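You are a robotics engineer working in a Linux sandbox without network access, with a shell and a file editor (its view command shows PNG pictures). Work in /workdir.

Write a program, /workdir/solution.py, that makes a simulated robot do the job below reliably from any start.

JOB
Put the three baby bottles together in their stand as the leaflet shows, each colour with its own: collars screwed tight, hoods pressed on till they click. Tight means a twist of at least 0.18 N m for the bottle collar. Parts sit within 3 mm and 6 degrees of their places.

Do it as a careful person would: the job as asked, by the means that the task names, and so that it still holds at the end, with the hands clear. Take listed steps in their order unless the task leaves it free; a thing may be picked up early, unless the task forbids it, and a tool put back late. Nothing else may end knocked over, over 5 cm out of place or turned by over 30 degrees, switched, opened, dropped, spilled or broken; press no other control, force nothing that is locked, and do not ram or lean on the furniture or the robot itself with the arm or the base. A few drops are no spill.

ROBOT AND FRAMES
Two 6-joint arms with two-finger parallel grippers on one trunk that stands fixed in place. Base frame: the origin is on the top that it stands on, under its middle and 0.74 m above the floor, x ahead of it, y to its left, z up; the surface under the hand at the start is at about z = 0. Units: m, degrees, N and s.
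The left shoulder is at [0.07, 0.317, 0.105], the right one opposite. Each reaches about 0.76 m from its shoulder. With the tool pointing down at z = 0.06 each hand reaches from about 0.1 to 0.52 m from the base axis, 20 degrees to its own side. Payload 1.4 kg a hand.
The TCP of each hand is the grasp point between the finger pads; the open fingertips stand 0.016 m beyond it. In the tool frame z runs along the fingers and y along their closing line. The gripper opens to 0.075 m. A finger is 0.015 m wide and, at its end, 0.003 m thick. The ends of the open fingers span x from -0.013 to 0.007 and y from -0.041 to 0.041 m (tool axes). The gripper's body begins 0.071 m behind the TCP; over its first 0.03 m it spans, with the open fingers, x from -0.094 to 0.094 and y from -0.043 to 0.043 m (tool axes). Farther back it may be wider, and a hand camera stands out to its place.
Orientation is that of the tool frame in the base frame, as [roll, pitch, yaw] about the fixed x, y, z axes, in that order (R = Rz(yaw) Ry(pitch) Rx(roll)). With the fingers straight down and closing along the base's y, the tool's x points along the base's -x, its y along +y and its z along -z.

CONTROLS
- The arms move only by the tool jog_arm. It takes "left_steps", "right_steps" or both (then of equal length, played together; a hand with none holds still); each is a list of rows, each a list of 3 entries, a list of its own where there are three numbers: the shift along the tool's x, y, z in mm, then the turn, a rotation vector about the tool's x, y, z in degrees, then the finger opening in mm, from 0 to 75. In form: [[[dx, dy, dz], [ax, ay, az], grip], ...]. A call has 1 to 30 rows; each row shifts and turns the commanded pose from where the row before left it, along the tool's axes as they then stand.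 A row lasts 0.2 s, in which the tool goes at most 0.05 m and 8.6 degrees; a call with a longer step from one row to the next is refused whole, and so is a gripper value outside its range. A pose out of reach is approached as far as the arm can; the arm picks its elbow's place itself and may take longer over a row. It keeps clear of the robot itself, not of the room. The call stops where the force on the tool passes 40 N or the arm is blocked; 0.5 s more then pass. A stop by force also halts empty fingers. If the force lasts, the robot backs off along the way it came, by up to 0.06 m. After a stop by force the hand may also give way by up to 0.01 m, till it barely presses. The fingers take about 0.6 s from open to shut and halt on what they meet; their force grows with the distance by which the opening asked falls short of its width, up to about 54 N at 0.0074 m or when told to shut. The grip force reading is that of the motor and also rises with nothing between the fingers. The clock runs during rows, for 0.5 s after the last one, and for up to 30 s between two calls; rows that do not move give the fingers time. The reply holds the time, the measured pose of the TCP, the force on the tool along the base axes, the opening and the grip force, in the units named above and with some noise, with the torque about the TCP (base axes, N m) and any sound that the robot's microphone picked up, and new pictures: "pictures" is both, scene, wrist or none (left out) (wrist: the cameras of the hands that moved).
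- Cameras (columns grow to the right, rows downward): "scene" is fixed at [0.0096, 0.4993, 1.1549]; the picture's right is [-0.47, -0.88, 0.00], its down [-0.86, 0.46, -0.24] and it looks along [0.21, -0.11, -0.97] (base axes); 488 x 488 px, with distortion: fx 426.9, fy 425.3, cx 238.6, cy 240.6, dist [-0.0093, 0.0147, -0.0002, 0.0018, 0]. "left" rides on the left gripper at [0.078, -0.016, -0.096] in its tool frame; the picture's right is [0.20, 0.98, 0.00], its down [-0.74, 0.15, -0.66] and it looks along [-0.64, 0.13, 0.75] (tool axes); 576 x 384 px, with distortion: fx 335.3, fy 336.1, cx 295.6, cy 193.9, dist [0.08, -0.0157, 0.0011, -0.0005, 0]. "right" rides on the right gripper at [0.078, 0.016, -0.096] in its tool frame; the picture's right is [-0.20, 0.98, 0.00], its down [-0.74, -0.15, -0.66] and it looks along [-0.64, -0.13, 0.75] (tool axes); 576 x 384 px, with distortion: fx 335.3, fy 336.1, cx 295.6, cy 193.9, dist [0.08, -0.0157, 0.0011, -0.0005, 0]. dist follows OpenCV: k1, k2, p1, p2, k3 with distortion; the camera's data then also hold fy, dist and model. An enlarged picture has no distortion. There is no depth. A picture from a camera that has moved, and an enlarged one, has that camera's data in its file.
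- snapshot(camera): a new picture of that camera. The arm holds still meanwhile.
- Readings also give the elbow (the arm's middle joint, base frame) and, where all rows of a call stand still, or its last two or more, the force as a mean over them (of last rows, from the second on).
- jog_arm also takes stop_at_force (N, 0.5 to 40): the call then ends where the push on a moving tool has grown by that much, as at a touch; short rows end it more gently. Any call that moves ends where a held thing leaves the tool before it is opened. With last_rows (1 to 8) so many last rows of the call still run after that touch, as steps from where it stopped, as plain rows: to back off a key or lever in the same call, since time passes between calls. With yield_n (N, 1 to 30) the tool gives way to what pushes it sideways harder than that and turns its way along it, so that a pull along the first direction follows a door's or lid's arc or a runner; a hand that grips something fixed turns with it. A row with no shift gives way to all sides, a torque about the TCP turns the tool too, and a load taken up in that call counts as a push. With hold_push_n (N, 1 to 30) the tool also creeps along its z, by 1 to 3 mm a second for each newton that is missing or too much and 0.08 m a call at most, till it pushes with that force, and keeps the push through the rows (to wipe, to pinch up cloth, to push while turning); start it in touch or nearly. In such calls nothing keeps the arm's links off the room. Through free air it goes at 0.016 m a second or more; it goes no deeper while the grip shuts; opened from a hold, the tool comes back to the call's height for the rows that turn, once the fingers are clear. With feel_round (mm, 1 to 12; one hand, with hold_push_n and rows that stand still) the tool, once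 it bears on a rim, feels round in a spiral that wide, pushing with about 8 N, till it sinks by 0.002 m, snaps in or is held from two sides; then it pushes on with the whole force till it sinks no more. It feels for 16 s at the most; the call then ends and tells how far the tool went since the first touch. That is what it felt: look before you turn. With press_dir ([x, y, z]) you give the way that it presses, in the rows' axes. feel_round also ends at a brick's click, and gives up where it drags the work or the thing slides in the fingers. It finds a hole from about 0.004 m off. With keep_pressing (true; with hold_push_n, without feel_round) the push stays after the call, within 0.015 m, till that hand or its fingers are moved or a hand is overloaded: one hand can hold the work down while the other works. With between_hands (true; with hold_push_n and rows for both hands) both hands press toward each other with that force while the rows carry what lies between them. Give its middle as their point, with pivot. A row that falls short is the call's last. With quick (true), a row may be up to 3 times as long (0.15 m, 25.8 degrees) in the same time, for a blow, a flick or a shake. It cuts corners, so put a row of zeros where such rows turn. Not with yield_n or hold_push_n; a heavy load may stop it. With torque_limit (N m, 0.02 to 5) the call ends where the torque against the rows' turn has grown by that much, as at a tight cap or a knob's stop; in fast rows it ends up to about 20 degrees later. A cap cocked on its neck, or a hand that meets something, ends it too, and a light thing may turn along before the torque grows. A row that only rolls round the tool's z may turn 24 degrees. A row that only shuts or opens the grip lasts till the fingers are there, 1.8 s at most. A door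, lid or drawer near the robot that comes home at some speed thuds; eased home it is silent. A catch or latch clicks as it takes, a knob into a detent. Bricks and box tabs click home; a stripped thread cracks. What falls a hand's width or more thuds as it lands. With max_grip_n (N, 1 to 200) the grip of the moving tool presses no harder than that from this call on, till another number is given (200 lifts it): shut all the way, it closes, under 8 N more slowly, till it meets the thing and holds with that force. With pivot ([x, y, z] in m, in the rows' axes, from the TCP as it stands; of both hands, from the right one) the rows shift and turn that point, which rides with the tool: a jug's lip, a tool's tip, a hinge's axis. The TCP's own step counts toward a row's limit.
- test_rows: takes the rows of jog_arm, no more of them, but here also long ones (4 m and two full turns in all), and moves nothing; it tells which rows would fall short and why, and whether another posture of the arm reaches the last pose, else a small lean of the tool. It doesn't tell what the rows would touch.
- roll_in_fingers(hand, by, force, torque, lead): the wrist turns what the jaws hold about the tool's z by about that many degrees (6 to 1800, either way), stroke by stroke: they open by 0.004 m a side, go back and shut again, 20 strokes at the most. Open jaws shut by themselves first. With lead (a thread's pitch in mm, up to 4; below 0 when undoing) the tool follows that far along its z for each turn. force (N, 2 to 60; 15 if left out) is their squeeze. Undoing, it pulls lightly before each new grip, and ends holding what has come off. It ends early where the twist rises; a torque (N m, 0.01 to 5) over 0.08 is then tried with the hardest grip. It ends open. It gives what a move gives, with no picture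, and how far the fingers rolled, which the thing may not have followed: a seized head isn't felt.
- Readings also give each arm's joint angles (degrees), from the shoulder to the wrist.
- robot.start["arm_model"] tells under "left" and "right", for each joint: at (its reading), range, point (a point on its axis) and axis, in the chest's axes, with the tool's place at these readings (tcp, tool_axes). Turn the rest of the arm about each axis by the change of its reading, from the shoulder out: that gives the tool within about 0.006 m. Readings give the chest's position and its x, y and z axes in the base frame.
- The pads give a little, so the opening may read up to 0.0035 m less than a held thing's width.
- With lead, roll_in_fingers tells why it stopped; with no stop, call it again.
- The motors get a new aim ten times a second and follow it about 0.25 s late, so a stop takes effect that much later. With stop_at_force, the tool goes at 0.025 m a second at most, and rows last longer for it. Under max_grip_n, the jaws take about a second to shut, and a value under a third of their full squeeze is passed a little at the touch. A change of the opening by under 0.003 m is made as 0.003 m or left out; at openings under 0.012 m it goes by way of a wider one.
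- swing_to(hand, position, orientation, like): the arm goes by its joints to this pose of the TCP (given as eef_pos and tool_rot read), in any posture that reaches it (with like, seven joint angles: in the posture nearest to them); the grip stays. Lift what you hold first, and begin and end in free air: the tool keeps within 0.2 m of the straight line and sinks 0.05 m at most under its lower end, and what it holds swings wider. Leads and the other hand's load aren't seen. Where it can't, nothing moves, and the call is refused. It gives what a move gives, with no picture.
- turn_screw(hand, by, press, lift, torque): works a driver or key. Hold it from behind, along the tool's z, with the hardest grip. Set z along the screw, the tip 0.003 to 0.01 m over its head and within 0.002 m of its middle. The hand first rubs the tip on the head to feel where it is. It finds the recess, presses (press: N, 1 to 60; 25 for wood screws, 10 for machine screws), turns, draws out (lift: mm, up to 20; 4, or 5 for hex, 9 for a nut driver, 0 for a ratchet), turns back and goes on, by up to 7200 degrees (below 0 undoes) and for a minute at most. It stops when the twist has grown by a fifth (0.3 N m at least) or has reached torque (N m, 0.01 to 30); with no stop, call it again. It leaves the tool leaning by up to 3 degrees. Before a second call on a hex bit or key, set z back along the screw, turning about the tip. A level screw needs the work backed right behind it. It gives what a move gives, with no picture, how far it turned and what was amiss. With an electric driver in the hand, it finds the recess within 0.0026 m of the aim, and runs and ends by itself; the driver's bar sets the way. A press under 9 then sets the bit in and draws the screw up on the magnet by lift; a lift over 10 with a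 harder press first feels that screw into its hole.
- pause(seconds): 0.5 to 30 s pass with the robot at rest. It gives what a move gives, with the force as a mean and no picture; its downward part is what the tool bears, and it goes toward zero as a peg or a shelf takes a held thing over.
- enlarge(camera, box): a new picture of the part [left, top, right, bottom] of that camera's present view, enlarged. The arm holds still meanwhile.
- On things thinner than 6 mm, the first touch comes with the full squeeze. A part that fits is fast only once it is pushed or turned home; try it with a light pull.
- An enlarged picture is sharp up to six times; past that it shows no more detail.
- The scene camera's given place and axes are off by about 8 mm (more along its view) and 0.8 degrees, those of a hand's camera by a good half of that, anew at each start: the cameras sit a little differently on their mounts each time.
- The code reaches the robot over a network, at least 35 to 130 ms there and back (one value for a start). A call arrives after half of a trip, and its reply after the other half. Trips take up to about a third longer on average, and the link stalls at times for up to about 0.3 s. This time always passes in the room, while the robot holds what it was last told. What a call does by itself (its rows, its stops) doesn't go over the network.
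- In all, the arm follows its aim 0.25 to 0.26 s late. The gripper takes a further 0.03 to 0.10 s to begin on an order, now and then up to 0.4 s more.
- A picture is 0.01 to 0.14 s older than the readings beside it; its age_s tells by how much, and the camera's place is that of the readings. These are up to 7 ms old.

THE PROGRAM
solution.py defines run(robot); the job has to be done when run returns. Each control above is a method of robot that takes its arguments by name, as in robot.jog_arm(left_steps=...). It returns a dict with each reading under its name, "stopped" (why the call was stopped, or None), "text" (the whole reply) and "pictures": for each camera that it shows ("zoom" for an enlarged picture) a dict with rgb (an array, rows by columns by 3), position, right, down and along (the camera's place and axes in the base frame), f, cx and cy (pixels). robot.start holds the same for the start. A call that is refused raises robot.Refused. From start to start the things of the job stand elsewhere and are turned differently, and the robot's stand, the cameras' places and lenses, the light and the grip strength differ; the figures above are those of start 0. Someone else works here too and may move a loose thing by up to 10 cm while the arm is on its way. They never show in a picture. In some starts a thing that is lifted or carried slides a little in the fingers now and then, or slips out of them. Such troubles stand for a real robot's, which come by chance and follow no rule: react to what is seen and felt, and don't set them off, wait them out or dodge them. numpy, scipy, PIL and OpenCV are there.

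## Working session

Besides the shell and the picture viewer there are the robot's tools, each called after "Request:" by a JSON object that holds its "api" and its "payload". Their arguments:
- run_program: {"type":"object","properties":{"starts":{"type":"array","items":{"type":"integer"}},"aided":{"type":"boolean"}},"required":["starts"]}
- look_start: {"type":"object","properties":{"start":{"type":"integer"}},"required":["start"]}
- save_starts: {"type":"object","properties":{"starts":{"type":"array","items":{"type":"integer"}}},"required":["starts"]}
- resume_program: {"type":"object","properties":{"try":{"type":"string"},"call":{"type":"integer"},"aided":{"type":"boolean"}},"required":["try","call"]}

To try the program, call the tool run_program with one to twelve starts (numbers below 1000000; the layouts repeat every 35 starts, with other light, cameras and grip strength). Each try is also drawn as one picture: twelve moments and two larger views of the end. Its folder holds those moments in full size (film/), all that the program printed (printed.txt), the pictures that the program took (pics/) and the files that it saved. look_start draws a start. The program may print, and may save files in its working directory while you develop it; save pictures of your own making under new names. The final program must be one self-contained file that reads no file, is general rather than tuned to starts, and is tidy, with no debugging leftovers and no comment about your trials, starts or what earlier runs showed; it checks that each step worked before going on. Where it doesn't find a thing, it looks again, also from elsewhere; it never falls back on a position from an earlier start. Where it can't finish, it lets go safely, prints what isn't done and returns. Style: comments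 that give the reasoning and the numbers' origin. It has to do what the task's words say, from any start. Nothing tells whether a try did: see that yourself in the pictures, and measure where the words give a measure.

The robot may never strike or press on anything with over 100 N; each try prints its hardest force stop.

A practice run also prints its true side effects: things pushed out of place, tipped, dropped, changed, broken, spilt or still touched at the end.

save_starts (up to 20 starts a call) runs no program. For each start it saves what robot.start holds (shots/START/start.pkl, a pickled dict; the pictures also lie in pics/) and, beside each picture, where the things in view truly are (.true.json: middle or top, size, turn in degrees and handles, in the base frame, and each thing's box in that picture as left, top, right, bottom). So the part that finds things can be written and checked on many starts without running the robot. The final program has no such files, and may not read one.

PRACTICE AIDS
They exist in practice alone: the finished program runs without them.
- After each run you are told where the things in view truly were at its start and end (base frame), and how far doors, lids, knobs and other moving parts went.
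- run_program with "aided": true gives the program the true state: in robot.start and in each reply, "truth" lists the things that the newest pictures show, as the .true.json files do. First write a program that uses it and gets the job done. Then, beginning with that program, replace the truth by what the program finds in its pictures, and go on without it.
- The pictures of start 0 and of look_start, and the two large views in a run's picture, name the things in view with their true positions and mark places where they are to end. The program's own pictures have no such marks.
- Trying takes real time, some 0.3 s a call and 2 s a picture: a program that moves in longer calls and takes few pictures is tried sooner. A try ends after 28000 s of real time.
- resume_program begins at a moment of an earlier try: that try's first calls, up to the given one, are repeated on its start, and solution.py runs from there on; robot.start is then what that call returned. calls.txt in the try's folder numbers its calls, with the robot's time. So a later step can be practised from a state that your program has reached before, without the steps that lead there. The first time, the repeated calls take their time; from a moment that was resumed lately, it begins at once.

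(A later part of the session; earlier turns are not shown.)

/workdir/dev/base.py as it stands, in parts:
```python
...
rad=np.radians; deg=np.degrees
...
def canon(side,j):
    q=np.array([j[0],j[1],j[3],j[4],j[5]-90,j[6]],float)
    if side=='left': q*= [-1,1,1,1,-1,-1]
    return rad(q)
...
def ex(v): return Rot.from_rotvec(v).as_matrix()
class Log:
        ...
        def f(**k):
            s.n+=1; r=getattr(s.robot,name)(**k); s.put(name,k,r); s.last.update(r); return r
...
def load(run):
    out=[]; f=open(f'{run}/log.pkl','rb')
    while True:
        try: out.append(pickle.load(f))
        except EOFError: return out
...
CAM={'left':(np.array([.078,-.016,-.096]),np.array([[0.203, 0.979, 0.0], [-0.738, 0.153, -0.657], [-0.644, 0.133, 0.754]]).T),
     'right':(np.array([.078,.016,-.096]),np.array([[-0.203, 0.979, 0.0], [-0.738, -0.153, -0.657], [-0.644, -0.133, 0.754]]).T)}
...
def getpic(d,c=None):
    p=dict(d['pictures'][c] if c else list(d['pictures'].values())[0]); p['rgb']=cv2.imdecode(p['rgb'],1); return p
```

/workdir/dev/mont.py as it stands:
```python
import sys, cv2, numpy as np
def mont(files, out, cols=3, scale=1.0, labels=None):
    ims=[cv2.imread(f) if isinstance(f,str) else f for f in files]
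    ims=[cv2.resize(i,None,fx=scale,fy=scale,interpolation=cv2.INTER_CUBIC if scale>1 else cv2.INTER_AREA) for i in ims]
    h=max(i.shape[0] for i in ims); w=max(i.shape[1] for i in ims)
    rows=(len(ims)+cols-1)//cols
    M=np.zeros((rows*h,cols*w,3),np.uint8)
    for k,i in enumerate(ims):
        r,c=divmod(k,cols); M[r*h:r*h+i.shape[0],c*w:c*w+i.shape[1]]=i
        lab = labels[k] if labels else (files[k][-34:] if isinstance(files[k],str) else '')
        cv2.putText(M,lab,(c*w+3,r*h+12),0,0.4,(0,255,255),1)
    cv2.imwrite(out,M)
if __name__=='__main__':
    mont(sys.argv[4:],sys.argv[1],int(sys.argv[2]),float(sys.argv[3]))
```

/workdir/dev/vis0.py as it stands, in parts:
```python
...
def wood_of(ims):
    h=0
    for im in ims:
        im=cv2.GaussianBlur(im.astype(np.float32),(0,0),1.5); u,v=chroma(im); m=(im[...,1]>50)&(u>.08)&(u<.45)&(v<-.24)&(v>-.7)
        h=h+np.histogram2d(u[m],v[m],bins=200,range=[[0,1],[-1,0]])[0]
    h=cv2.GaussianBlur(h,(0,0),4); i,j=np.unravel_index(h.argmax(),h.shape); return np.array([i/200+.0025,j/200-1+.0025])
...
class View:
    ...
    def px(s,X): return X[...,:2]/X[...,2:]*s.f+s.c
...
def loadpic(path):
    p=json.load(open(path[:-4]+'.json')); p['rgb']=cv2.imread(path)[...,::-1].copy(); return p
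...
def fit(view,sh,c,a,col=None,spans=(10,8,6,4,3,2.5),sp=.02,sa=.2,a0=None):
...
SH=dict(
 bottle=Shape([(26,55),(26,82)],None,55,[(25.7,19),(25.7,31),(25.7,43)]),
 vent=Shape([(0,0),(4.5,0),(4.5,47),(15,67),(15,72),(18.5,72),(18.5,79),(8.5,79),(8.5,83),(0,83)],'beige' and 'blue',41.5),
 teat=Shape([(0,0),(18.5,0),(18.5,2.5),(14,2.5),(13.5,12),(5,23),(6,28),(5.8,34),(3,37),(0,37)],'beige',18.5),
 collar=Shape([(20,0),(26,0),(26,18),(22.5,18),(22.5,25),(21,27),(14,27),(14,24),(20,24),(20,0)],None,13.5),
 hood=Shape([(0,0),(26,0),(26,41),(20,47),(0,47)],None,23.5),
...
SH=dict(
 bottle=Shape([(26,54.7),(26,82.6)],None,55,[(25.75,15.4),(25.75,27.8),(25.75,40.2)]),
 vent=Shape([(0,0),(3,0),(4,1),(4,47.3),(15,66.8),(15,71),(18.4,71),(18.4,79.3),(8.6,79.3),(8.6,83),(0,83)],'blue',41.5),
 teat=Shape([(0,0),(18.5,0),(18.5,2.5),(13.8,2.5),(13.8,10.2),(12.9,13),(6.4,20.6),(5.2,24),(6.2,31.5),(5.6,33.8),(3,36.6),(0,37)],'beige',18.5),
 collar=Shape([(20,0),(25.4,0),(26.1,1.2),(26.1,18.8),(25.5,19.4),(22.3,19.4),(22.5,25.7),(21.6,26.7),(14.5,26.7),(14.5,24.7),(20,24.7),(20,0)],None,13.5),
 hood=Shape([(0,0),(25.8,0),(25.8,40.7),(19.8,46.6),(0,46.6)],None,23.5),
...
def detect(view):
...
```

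```bash
cd /workdir/dev; cat > t.py <<'E'
from vis0 import *
import glob
np.set_printoptions(precision=2,suppress=True,linewidth=200)
run=sorted(glob.glob('/workdir/runs/*'))[-1]; L=load(run); last={}; S=[]
for n,name,k,d in L:
    last.update(d)
    if name=='snapshot': S.append((canon('right',last['right_joint angles']),getpic(d)))
wood=wood_of([s[1]['rgb'] for s in S[:120:10]])
for b in(0,60):
  v=View(S[b+9][1],wood); fs=[f for f in detect(v) if f['q']>.7]; fs.sort(key=lambda f:abs(v.px(f['c'])-[290,120]).sum()); fs=fs[:2]; print([(f['k'],f['col'],v.px(f['c']),f['c'][2]) for f in fs])
  X=[(v.p+v.R@f['c'],v.R@f['a']) for f in fs]; q0=S[b+9][0]
  for j in range(6):
    o=[]
    for q,p in S[b+10*j:b+10*j+10]:
        v=View(p,wood); c=v.R.T@(X[0][0]-v.p); f=fit(v,SH[fs[0]['k']],c,v.R.T@X[0][1],fs[0]['col'],spans=(12,10,8,6,4,3,2.5))
        e=(f['c'][:2]/f['c'][2]-c[:2]/c[2])*c[2]*1000; o.append(f"{deg(q-q0)[j]:5.1f}:({e[0]:4.1f},{e[1]:4.1f})")
    print(j+1,' '.join(o))
E
python3 t.py
```

```text
[('hood', 'green', array([307.54, 108.41]), np.float64(0.24163302161802558)), ('hood', 'pink', array([137.48, 129.07]), np.float64(0.2522706933396911))]
1   2.0:(-0.0,-1.1)   3.9:(-0.1,-1.8)   2.8:(-2.3,-1.0)   2.0:(-2.1,-0.8)   0.0:(-1.7, 0.2)  -2.0:(-1.5, 1.1)  -4.0:(-1.7, 2.2)  -3.0:( 0.1, 1.2)  -2.0:( 0.3, 0.9)   0.0:(-0.0,-0.0)
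2   1.8:(-0.7,-0.0)   3.6:(-0.9,-0.1)   3.4:(-1.0, 0.7)   2.1:(-1.0, 0.4)   0.1:(-0.3, 0.6)  -1.7:( 0.3, 0.9)  -3.7:( 0.1, 0.9)  -3.3:(-0.4,-0.1)  -2.2:( 0.0,-0.1)  -0.5:(-0.9,-0.1)
3   2.5:(-1.0,-0.3)   4.5:(-1.9,-0.1)   3.1:(-1.1,-0.1)   2.1:(-0.3,-0.1)   0.0:(-1.2, 0.5)  -2.0:(-0.3, 0.2)  -3.6:( 0.4, 0.7)  -2.5:( 0.4, 0.5)  -1.6:(-0.5, 0.3)   0.5:(-0.4, 0.5)
4   1.3:(-0.9, 0.2)   3.6:(-2.0, 0.1)   3.6:(-1.0,-0.3)   2.7:(-1.2,-0.2)   0.4:(-0.5, 0.4)  -1.2:(-0.7, 0.9)  -3.5:(-0.0, 1.1)  -3.3:(-0.1, 1.1)  -2.6:(-0.2, 0.7)  -0.8:(-0.9, 0.7)
5   1.7:(-1.3, 0.7)   3.6:(-2.1, 1.0)   3.3:(-1.0, 0.9)   2.4:(-0.6, 0.5)   0.4:(-0.3, 0.4)  -1.8:(-0.6, 0.0)  -3.6:( 0.6,-0.1)  -3.3:(-0.5, 0.1)  -2.3:(-0.9, 0.2)  -0.1:(-0.8, 0.2)
6   1.7:(-1.1, 0.3)   3.7:(-1.1, 0.5)   3.6:(-0.8, 0.5)   2.8:(-1.4, 0.8)   0.8:(-0.5, 0.3)  -1.4:(-0.9, 0.1)  -3.1:(-0.7,-0.1)  -3.0:(-0.5,-0.1)  -2.2:(-1.3, 0.2)  -0.4:(-1.4, 0.6)
[('hood', 'green', array([325.63, 138.79]), np.float64(0.2544360478778871)), ('hood', 'pink', array([268.34, 273.93]), np.float64(0.29638189196190723))]
1   2.1:(-0.6,-1.5)   4.0:(-1.0,-1.8)   3.1:(-1.5, 0.8)   2.1:(-1.1, 0.8)   0.1:(-0.7, 0.9)  -2.0:(-0.0, 1.8)  -4.0:( 0.8, 2.2)  -3.1:( 1.2, 0.3)  -2.0:( 0.8,-0.3)   0.0:(-0.0, 0.0)
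2   2.0:(-0.2,-0.2)   3.6:(-0.5,-0.2)   3.1:( 0.0, 0.6)   2.5:( 0.1, 0.7)   0.5:(-0.1, 0.5)  -1.6:(-0.5, 0.8)  -3.7:(-0.2,-0.5)  -3.0:(-0.7,-0.7)  -2.4:(-0.6,-0.8)   0.0:(-0.3,-0.2)
3   1.7:(-0.5, 0.3)   3.6:(-1.0, 0.7)   2.9:(-0.6, 0.4)   1.9:(-0.2, 0.3)  -0.5:(-0.4,-0.2)  -3.1:(-0.0,-0.7)  -5.1:( 0.0,-1.8)  -3.2:( 0.4,-0.9)  -2.6:(-0.1,-1.0)  -0.1:( 0.1, 0.1)
4   1.7:(-0.5,-0.1)   4.2:(-1.3, 0.1)   4.1:(-1.1, 0.2)   3.0:(-0.7, 0.2)   0.8:(-0.4, 0.1)  -1.3:(-0.0, 0.1)  -2.7:( 0.6,-0.0)  -2.8:( 0.4, 0.3)  -2.5:( 0.0, 0.3)   0.0:( 0.0,-0.6)
5   1.1:(-0.7, 1.1)   3.2:(-0.2, 1.7)   3.2:(-0.1, 0.6)   2.2:(-0.3, 1.0)   0.1:(-0.3, 0.8)  -1.7:(-0.1,-0.2)  -3.7:(-0.2,-0.7)  -3.6:(-0.3,-0.7)  -2.9:(-0.7, 0.9)  -0.7:(-1.0, 0.7)
6   1.8:(-0.8, 1.1)   3.9:(-0.4, 0.4)   3.8:(-0.3,-0.1)   3.0:(-0.6, 1.0)   0.8:(-0.5, 0.3)  -1.2:(-0.4, 0.2)  -3.2:(-0.2, 0.2)  -3.1:(-0.2, 0.2)  -2.0:(-0.2,-0.1)  -0.3:(-0.3,-0.5)
```

```bash
cd /workdir/dev
cat > t.py <<'E'
from vis0 import *
from mont import mont
L=load('/workdir/runs/007_start1'); last={}; S=[]
for n,name,k,d in L:
    last.update(d)
    if name=='snapshot': S.append((last[k['camera']+'_opening'],getpic(d)))
S=S[120:]; print([s[0] for s in S])
g=lambda im:(255*(im[...,::-1]/255.)**.5).astype(np.uint8)
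mont([g(S[i][1]['rgb']) for i in(0,2,5,6,8,11)],'/workdir/v/a.png',3,1.1)
E
python3 t.py
```

```text
[0.0751, 0.0598, 0.0449, 0.0299, 0.015, 0.0, 0.0751, 0.0598, 0.0449, 0.0299, 0.015, 0.0]
```

View /workdir/v/a.png

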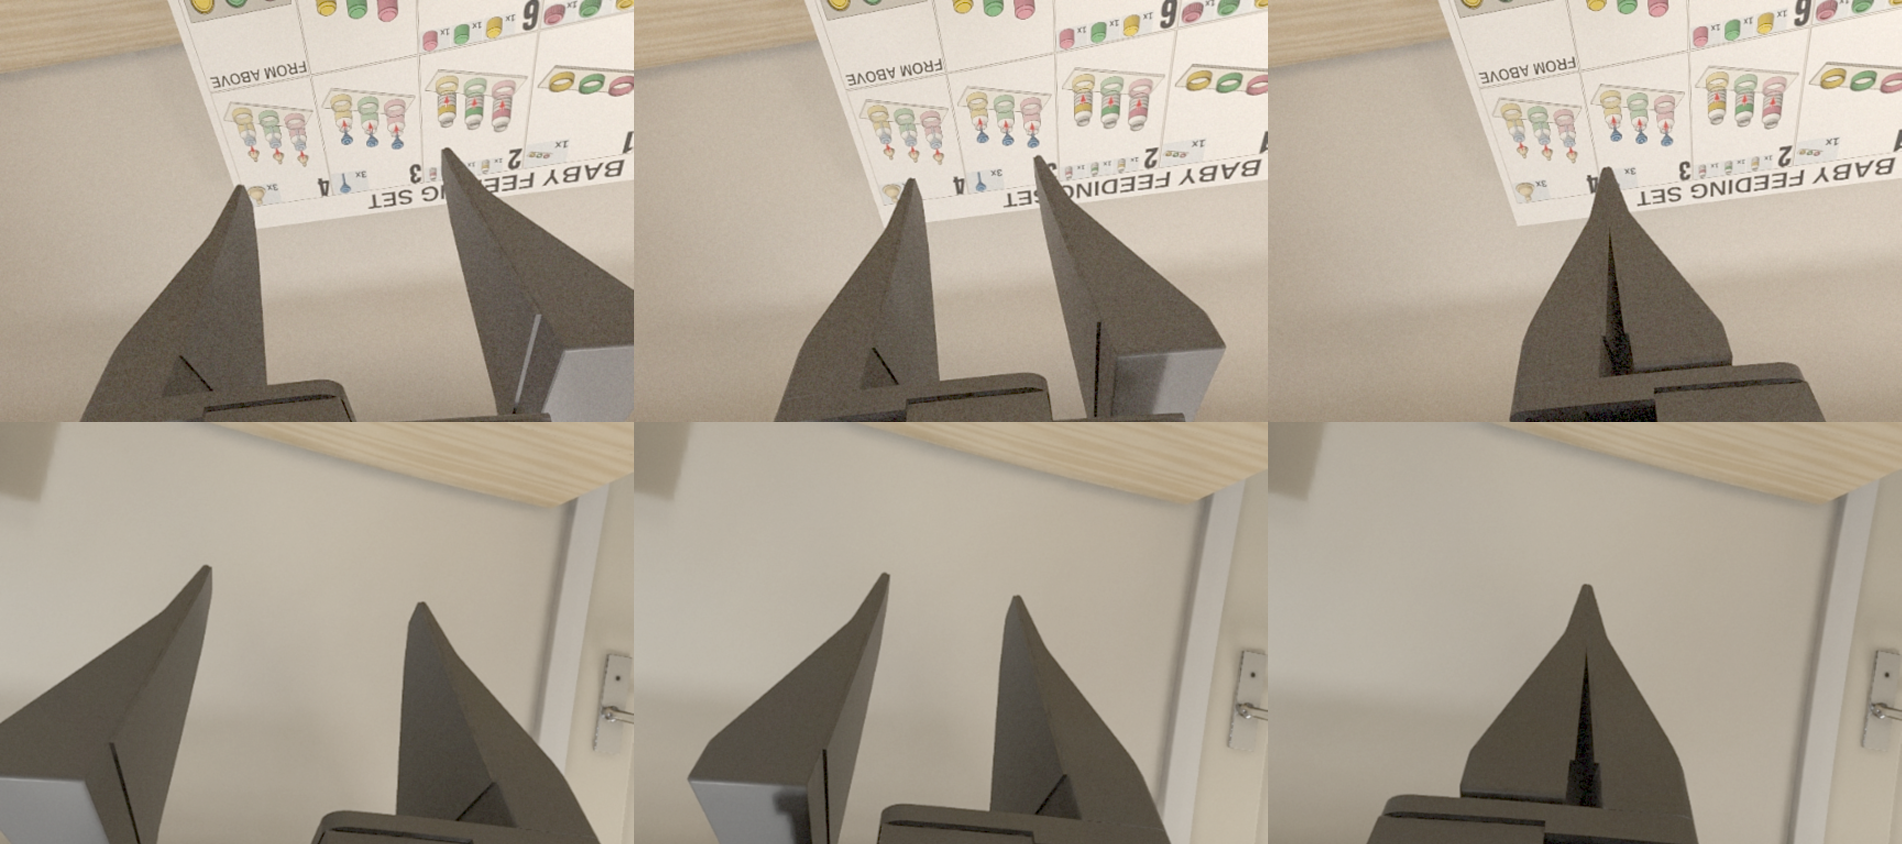

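```bash
cd /workdir/dev; cat > fing.py <<'E'
from vis0 import *
from mont import mont
from scipy.optimize import least_squares
from scipy import ndimage as ni
np.set_printoptions(precision=1,suppress=True,linewidth=200)
def undist(pic,u):
    K=np.array([[pic['f'],0,pic['cx']],[0,pic['fy'],pic['cy']],[0,0,1]]); return cv2.undistortPoints(u[:,None].astype(float),K,np.array(pic['dist'],float))[:,0]*pic['f']
def outline(pic,maxrow=335):
    g=cv2.GaussianBlur(pic['rgb'].astype(np.float32).mean(2),(0,0),.7); z=3; G=cv2.resize(g,None,fx=z,fy=z,interpolation=cv2.INTER_CUBIC)
    lo=cv2.erode(G,np.ones((15,15))); hi=cv2.dilate(G,np.ones((15,15)))
    m=np.where(hi-lo>35,G<(lo+hi)/2,G<70).astype(np.uint8); m=cv2.morphologyEx(m,cv2.MORPH_OPEN,np.ones((7,7)))
    n,lab=cv2.connectedComponents(m); m=np.isin(lab,[l for l in np.unique(lab[-60]) if l]).astype(np.uint8)
    c=np.concatenate([x[:,0] for x in cv2.findContours(m,cv2.RETR_EXTERNAL,cv2.CHAIN_APPROX_NONE)[0]])[::12]
    c=c[(hi-lo)[c[:,1],c[:,0]]>45]; u=(c+.5)/z-.5
    return undist(pic,u[(u[:,1]<maxrow)&(u[:,0]>4)&(u[:,0]<571)])
def hulls(S,w,cp,cR,f):
    H=[]
    for s in(1,-1):
        V=[np.array([[x1,s*(w/2+y0),z],[x1,s*(w/2+y1),z],[x0,s*(w/2+y0),z],[x0,s*(w/2+y0+min(3,y1-y0)),z]]) for z,x0,x1,y0,y1 in S]
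        U=[(lambda X:X[:,:2]/X[:,2:]*f)((v-cp)@cR) for v in V]
        H+=[cv2.convexHull(np.r_[a,b].astype(np.float32))[:,0] for a,b in zip(U,U[1:])]
    return H
def sdist(H,P):
    D=[]
    for h in H:
        a=h.astype(float); e=np.roll(a,-1,0)-a; d=P[:,None]-a; t=np.clip((d*e).sum(2)/(e*e).sum(1),0,1); r=np.linalg.norm(d-t[...,None]*e,axis=2).min(1)
        ins=((e[:,0]*d[...,1]-e[:,1]*d[...,0])>=0).all(1); D.append(np.where(ins,-r,r))
    return np.min(D,0)
if __name__=='__main__':
    L=load('/workdir/runs/007_start1'); last={}; S=[]
    for n,name,k,d in L:
        last.update(d)
        if name=='snapshot': S.append((k['camera'],1000*last[k['camera']+'_opening'],getpic(d)))
    S=[(s,w,p,outline(p)) for s,w,p in S[120:]]
    S0=np.array([[16,-6,6,0,2.5],[11,-12,7,0,3.5],[-8,-28,7,0,7],[-42,-70,8,1.5,27],[-56,-90,9,2,28]],float)
    cR={s:Rot.from_matrix(CAM[s][1]).as_matrix() for s in CAM}
    def res(x):
        M=S0+x[:25].reshape(5,5); r=[x[:25]/np.r_[.01,1,.01,.01,1,[3]*20]]
        for s,w,p,P in S:
            j=25+6*(s=='left'); r.append(sdist(hulls(M,w,CAM[s][0]*1000+x[j:j+3],cR[s]@ex(rad(x[j+3:j+6])),p['f']),P))
        return np.concatenate(r+[x[25:]/np.tile([5,5,5,.2,.2,.2],2)])
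    x=np.zeros(37)
    for fs in(8,2,.5): sol=least_squares(res,x,loss='cauchy',f_scale=fs,diff_step=None,jac=lambda x:np.array([(res(x+.02*e)-res(x-.02*e))/.04 for e in np.eye(37)]).T,max_nfev=12); x=sol.x
    M=S0+x[:25].reshape(5,5); print(M,x[25:],np.median(abs(sol.fun))); pickle.dump(M,open('/tmp/fing.pkl','wb'))
    for side in('left','right'):
        X=[]
        for s in range(35):
            p=loadpic(f'/workdir/shots/{s}/pics/000_{side}.png'); P=outline(p,300); y=np.zeros(3)
            for fs in(10,3,1): y=least_squares(lambda y:sdist(hulls(M,75.1,CAM[side][0]*1000+y,cR[side],p['f']),P),y,loss='cauchy',f_scale=fs,jac=lambda y:np.array([(sdist(hulls(M,75.1,CAM[side][0]*1000+y+.05*e,cR[side],p['f']),P)-sdist(hulls(M,75.1,CAM[side][0]*1000+y-.05*e,cR[side],p['f']),P))/.1 for e in np.eye(3)]).T,max_nfev=10).x
            X.append(y)
        X=np.array(X); print(side,np.median(X,0),X.mean(0),X.std(0),abs(X).max(0),X[1])
E
time python3 fing.py
```

```text
[[ 16.  -18.8   6.    0.    0. ]
 [ 28.7 -15.2  -4.3   0.3   2.7]
 [  3.4 -25.7   4.3   0.5   7.4]
 [-35.5 -43.4  17.6   2.6  24.3]
 [-39.1   4.9 -17.9   3.   45.2]] [ 28.   -5.6  39.8 -18.3   3.2   2.7  22.    4.3  42.4 -18.4  -3.2  -1.9] 0.2677106875555427
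left [ 9.1 -0.2 -2.9] [ 8.6  0.4 -2.3] [5.1 3.8 9.1] [18.   8.7 20.9] [ 3.   3.  16.1]
right [ 4.3 -0.2  0.5] [4.6 0.3 4.8] [ 6.2  3.6 11.9] [17.5 10.8 29. ] [ 6.  -5.   9.4]
real	0m44.472s
user	0m46.615s
sys	0m0.464s
```

```bash
cd /workdir/dev; python3 - <<'E'
s=open('fing.py').read()
s=s.replace("r.append(sdist(hulls(M,w,CAM[s][0]*1000+x[j:j+3],cR[s]@ex(rad(x[j+3:j+6])),p['f']),P))","d=sdist(hulls(M,w,CAM[s][0]*1000+x[j:j+3],cR[s]@ex(rad(x[j+3:j+6])),p['f']),P); r.append(np.sign(d)*np.sqrt(np.log1p((d/fs)**2))*min(fs,1))")
s=s.replace("sol=least_squares(res,x,loss='cauchy',f_scale=fs,diff_step=None,","sol=least_squares(res,x,").replace("max_nfev=12","max_nfev=20").replace("for fs in(8,2,.5)","for fs in(20,8,2,.7)")
s=s.replace("x=np.zeros(37)","x=np.zeros(37); x[25:28]=[4,-6,-4]")
s=s.replace("    for side in('left','right'):\n        X=[]","""    ims=[]
    for s,w,p,P in (S[0],S[3],S[6],S[11]):
        im=np.zeros((800,1200,3),np.uint8); j=25+6*(s=='left')
        for h in hulls(M,w,CAM[s][0]*1000+x[j:j+3],cR[s]@ex(rad(x[j+3:j+6])),p['f']): cv2.polylines(im,[(h*2+[600,400]).round().astype(np.int32)],True,(0,255,0))
        for u in P: cv2.circle(im,tuple((u*2+[600,400]).round().astype(int).tolist()),2,(0,0,255),-1)
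        ims.append(im[200:])
    mont(ims,'/workdir/v/a.png',2,.7)
    for side in('left','right'):
        X=[]""")
open('fing.py','w').write(s)
E
time python3 fing.py
```

```text
[[ 16.   -5.1   6.    0.    2.7]
 [  9.4 -11.7   6.   -0.    3.9]
 [-10.9 -30.2   6.1   0.9   7.5]
 [-48.6 -66.2   6.    3.6  23.3]
 [-47.6 -84.9   4.4   3.   37.9]] [ 5.3 -5.3 -3.4 -0.   0.1  0.2  0.7  3.5  0.5 -0.2 -0.1  0.4] 0.24471438923544553
left [1.6 1.8 0.4] [0.6 1.5 0.2] [4.5 3.  5.2] [ 9.3  6.8 17.7] [0.6 2.9 0. ]
right [-1.5  0.3 -0.1] [-0.5  0.1 -0.7] [4.1 2.7 6.6] [ 8.9  7.2 27.2] [ 5.4 -5.1 -4. ]
real	1m6.807s
user	1m11.848s
sys	0m0.405s
```

View /workdir/v/a.png

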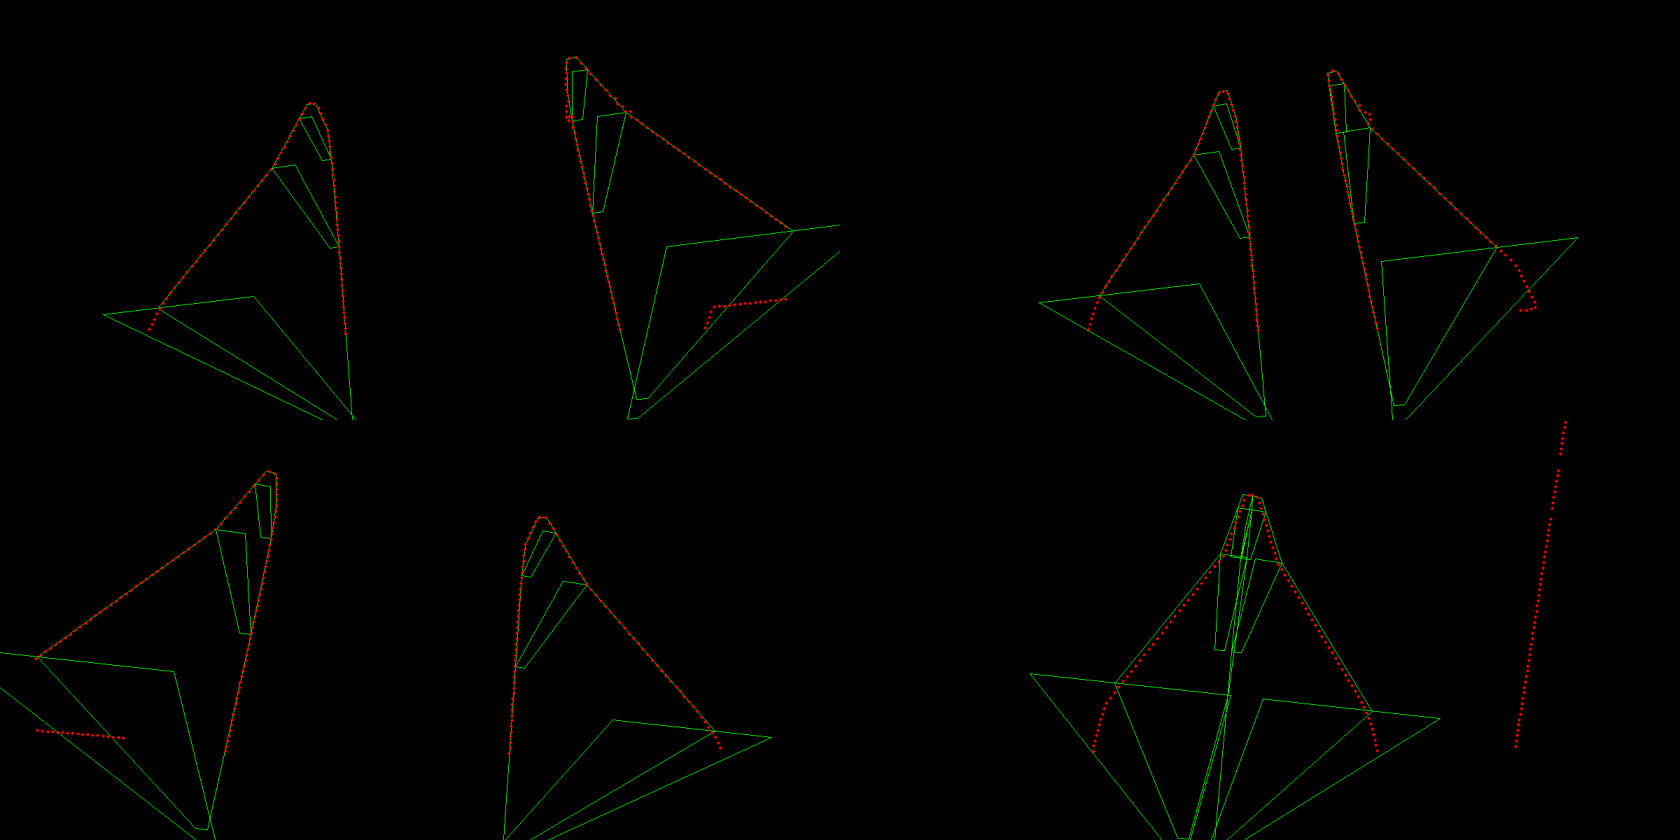

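```bash
cd /workdir; ls; wc -l dev/*.py; cat dev/base.py
```

```text
dev
pics
runs
shots
solution.py
start0
v
   90 dev/base.py
   45 dev/err.py
   58 dev/fing.py
    1 dev/hello.py
   31 dev/kin0.py
   14 dev/mont.py
   73 dev/prof.py
    9 dev/t.py
    8 dev/t2.py
   13 dev/truths.py
  172 dev/vis0.py
  514 total
import numpy as np, pickle, time, cv2
from scipy.spatial.transform import Rotation as Rot
rad=np.radians; deg=np.degrees
L1,L2,BEND,D4,R0,Z0=.264,.25226,rad(13.76),.074,.02,.105
TCP=np.array([.044,0,.1663])
BASE={'left':np.array([.06,.3,0]),'right':np.array([.06,-.3,0])}
LO={'right':rad([-148,-88,2,-88,-88,-118]),'left':rad([-173,-88,2,-88,-88,-118])}
HI={'right':rad([173,118,175,88,88,118]),'left':rad([148,118,175,88,88,118])}
def canon(side,j):
    q=np.array([j[0],j[1],j[3],j[4],j[5]-90,j[6]],float)
    if side=='left': q*= [-1,1,1,1,-1,-1]
    return rad(q)
def rx(a): c,s=np.cos(a),np.sin(a); return np.array([[1,0,0],[0,c,-s],[0,s,c]])
def ry(a): c,s=np.cos(a),np.sin(a); return np.array([[c,0,s],[0,1,0],[-s,0,c]])
def rz(a): c,s=np.cos(a),np.sin(a); return np.array([[c,-s,0],[s,c,0],[0,0,1]])
def fk(side,q):
    a=q[1];b=q[1]+q[2]-BEND;th=q[1]+q[2]+q[3]
    r=R0+L1*np.sin(a)+L2*np.sin(b)+D4*np.sin(th); z=Z0+L1*np.cos(a)+L2*np.cos(b)+D4*np.cos(th)
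    R=rz(q[0])@ry(th)@rx(q[4])@rz(q[5])
    return BASE[side]+[r*np.cos(q[0]),r*np.sin(q[0]),z]+R@TCP,R
def ik(side,p,R):
    W=p-R@TCP-BASE[side]; f=np.arctan2(W[1],W[0]); M=rz(-f)@R
    q5=-np.arcsin(np.clip(M[1,2],-1,1)); th=np.arctan2(M[0,2],M[2,2])%(2*np.pi); q6=np.arctan2(M[1,0],M[1,1])
    r=np.hypot(W[0],W[1])-R0-D4*np.sin(th); z=W[2]-Z0-D4*np.cos(th)
    c=(r*r+z*z-L1*L1-L2*L2)/(2*L1*L2)
    if abs(c)>1: return None
    e=np.arccos(c); q2=np.arctan2(r,z)-np.arctan2(L2*np.sin(e),L1+L2*c)
    q=np.array([f,q2,e+BEND,th-q2-e-BEND,q5,q6])
    if (q<LO[side]).any() or (q>HI[side]).any(): return None
    return q
def tool(az,tilt,roll=0):
    "tool leaning outward along azimuth az by tilt from straight down (deg)"
    return rz(rad(az))@ry(np.pi-rad(tilt))@rz(rad(roll))
def rv(R): return Rot.from_matrix(R).as_rotvec()
def ex(v): return Rot.from_rotvec(v).as_matrix()
class Log:
    def __init__(s,robot): s.robot=robot; s.start=robot.start; s.Refused=robot.Refused; s.n=0; s.f=open('log.pkl','wb'); s.put('start',{},robot.start); s.last=dict(robot.start)
    def put(s,name,k,r):
        d={a:b for a,b in r.items() if a!='pictures'}
        d['pictures']={c:{a:(b if a!='rgb' else cv2.imencode('.png',b)[1]) for a,b in p.items()} for c,p in (r.get('pictures') or {}).items()}
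        pickle.dump((s.n,name,k,d),s.f); s.f.flush()
    def __getattr__(s,name):
        def f(**k):
            s.n+=1; r=getattr(s.robot,name)(**k); s.put(name,k,r); s.last.update(r); return r
        return f
def load(run):
    out=[]; f=open(f'{run}/log.pkl','rb')
    while True:
        try: out.append(pickle.load(f))
        except EOFError: return out
class Arm:
    def __init__(s,robot,side): s.r=robot; s.side=side; s.grip=75; s.sync()
    def pose(s): return np.array(s.r.last[s.side+'_eef_pos']),Rot.from_euler('xyz',s.r.last[s.side+'_tool_rot'],degrees=True).as_matrix()
    def q(s): return canon(s.side,s.r.last[s.side+'_joint angles'])
    def sync(s): s.p,s.R=s.pose()
    def play(s,poses,still=0,**k):
        rows=[]
        for p,R in poses:
            rows.append([(1000*s.R.T@(p-s.p)).tolist(),deg(rv(s.R.T@R)).tolist(),s.grip]); s.p,s.R=p,R
        rows+=[[[0,0,0],[0,0,0],s.grip]]*still
        for i in range(0,len(rows),30):
            r=s.r.jog_arm(**{s.side+'_steps':rows[i:i+30]},**k)
            if r['stopped']: print('STOP',r['stopped']); s.sync(); break
        return r
    def line(s,p,R=None,step=.03,ang=7,**k):
        R=s.R if R is None else R; p=np.array(p,float); w=rv(s.R.T@R)
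        n=int(max(np.linalg.norm(p-s.p)/step,deg(np.linalg.norm(w))/ang))+1
        return s.play([(s.p+(p-s.p)*t,s.R@ex(w*t)) for t in np.arange(1,n+1)/n],**k)
    def joints(s,q,**k):
        q0=ik(s.side,s.p,s.R)
        if q0 is None: q0=s.q()
        n=1
        while True:
            P=[fk(s.side,q0+(q-q0)*t) for t in np.arange(n+1)/n]
            if all(np.linalg.norm(a[0]-b[0])<.04 and deg(np.linalg.norm(rv(a[1].T@b[1])))<7.5 for a,b in zip(P,P[1:])): break
            n+=1
        return s.play(P[1:],**k)
    def err(s):
        p,R=s.pose(); return (1000*(p-s.p)).round(1),deg(rv(R@s.R.T)).round(2)
CAM={'left':(np.array([.078,-.016,-.096]),np.array([[0.203, 0.979, 0.0], [-0.738, 0.153, -0.657], [-0.644, 0.133, 0.754]]).T),
     'right':(np.array([.078,.016,-.096]),np.array([[-0.203, 0.979, 0.0], [-0.738, -0.153, -0.657], [-0.644, -0.133, 0.754]]).T)}
def proj(pic,X):
    v=(np.atleast_2d(X)-pic['position'])@np.array([pic['right'],pic['down'],pic['along']]).T
    x=v[:,:2]/v[:,2:]
    if 'dist' in pic:
        r2=(x*x).sum(1,keepdims=True); x=x*(1+pic['dist'][0]*r2+pic['dist'][1]*r2*r2)
    return x*pic['f']+[pic['cx'],pic['cy']]

def getpic(d,c=None):
    p=dict(d['pictures'][c] if c else list(d['pictures'].values())[0]); p['rgb']=cv2.imdecode(p['rgb'],1); return p
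```

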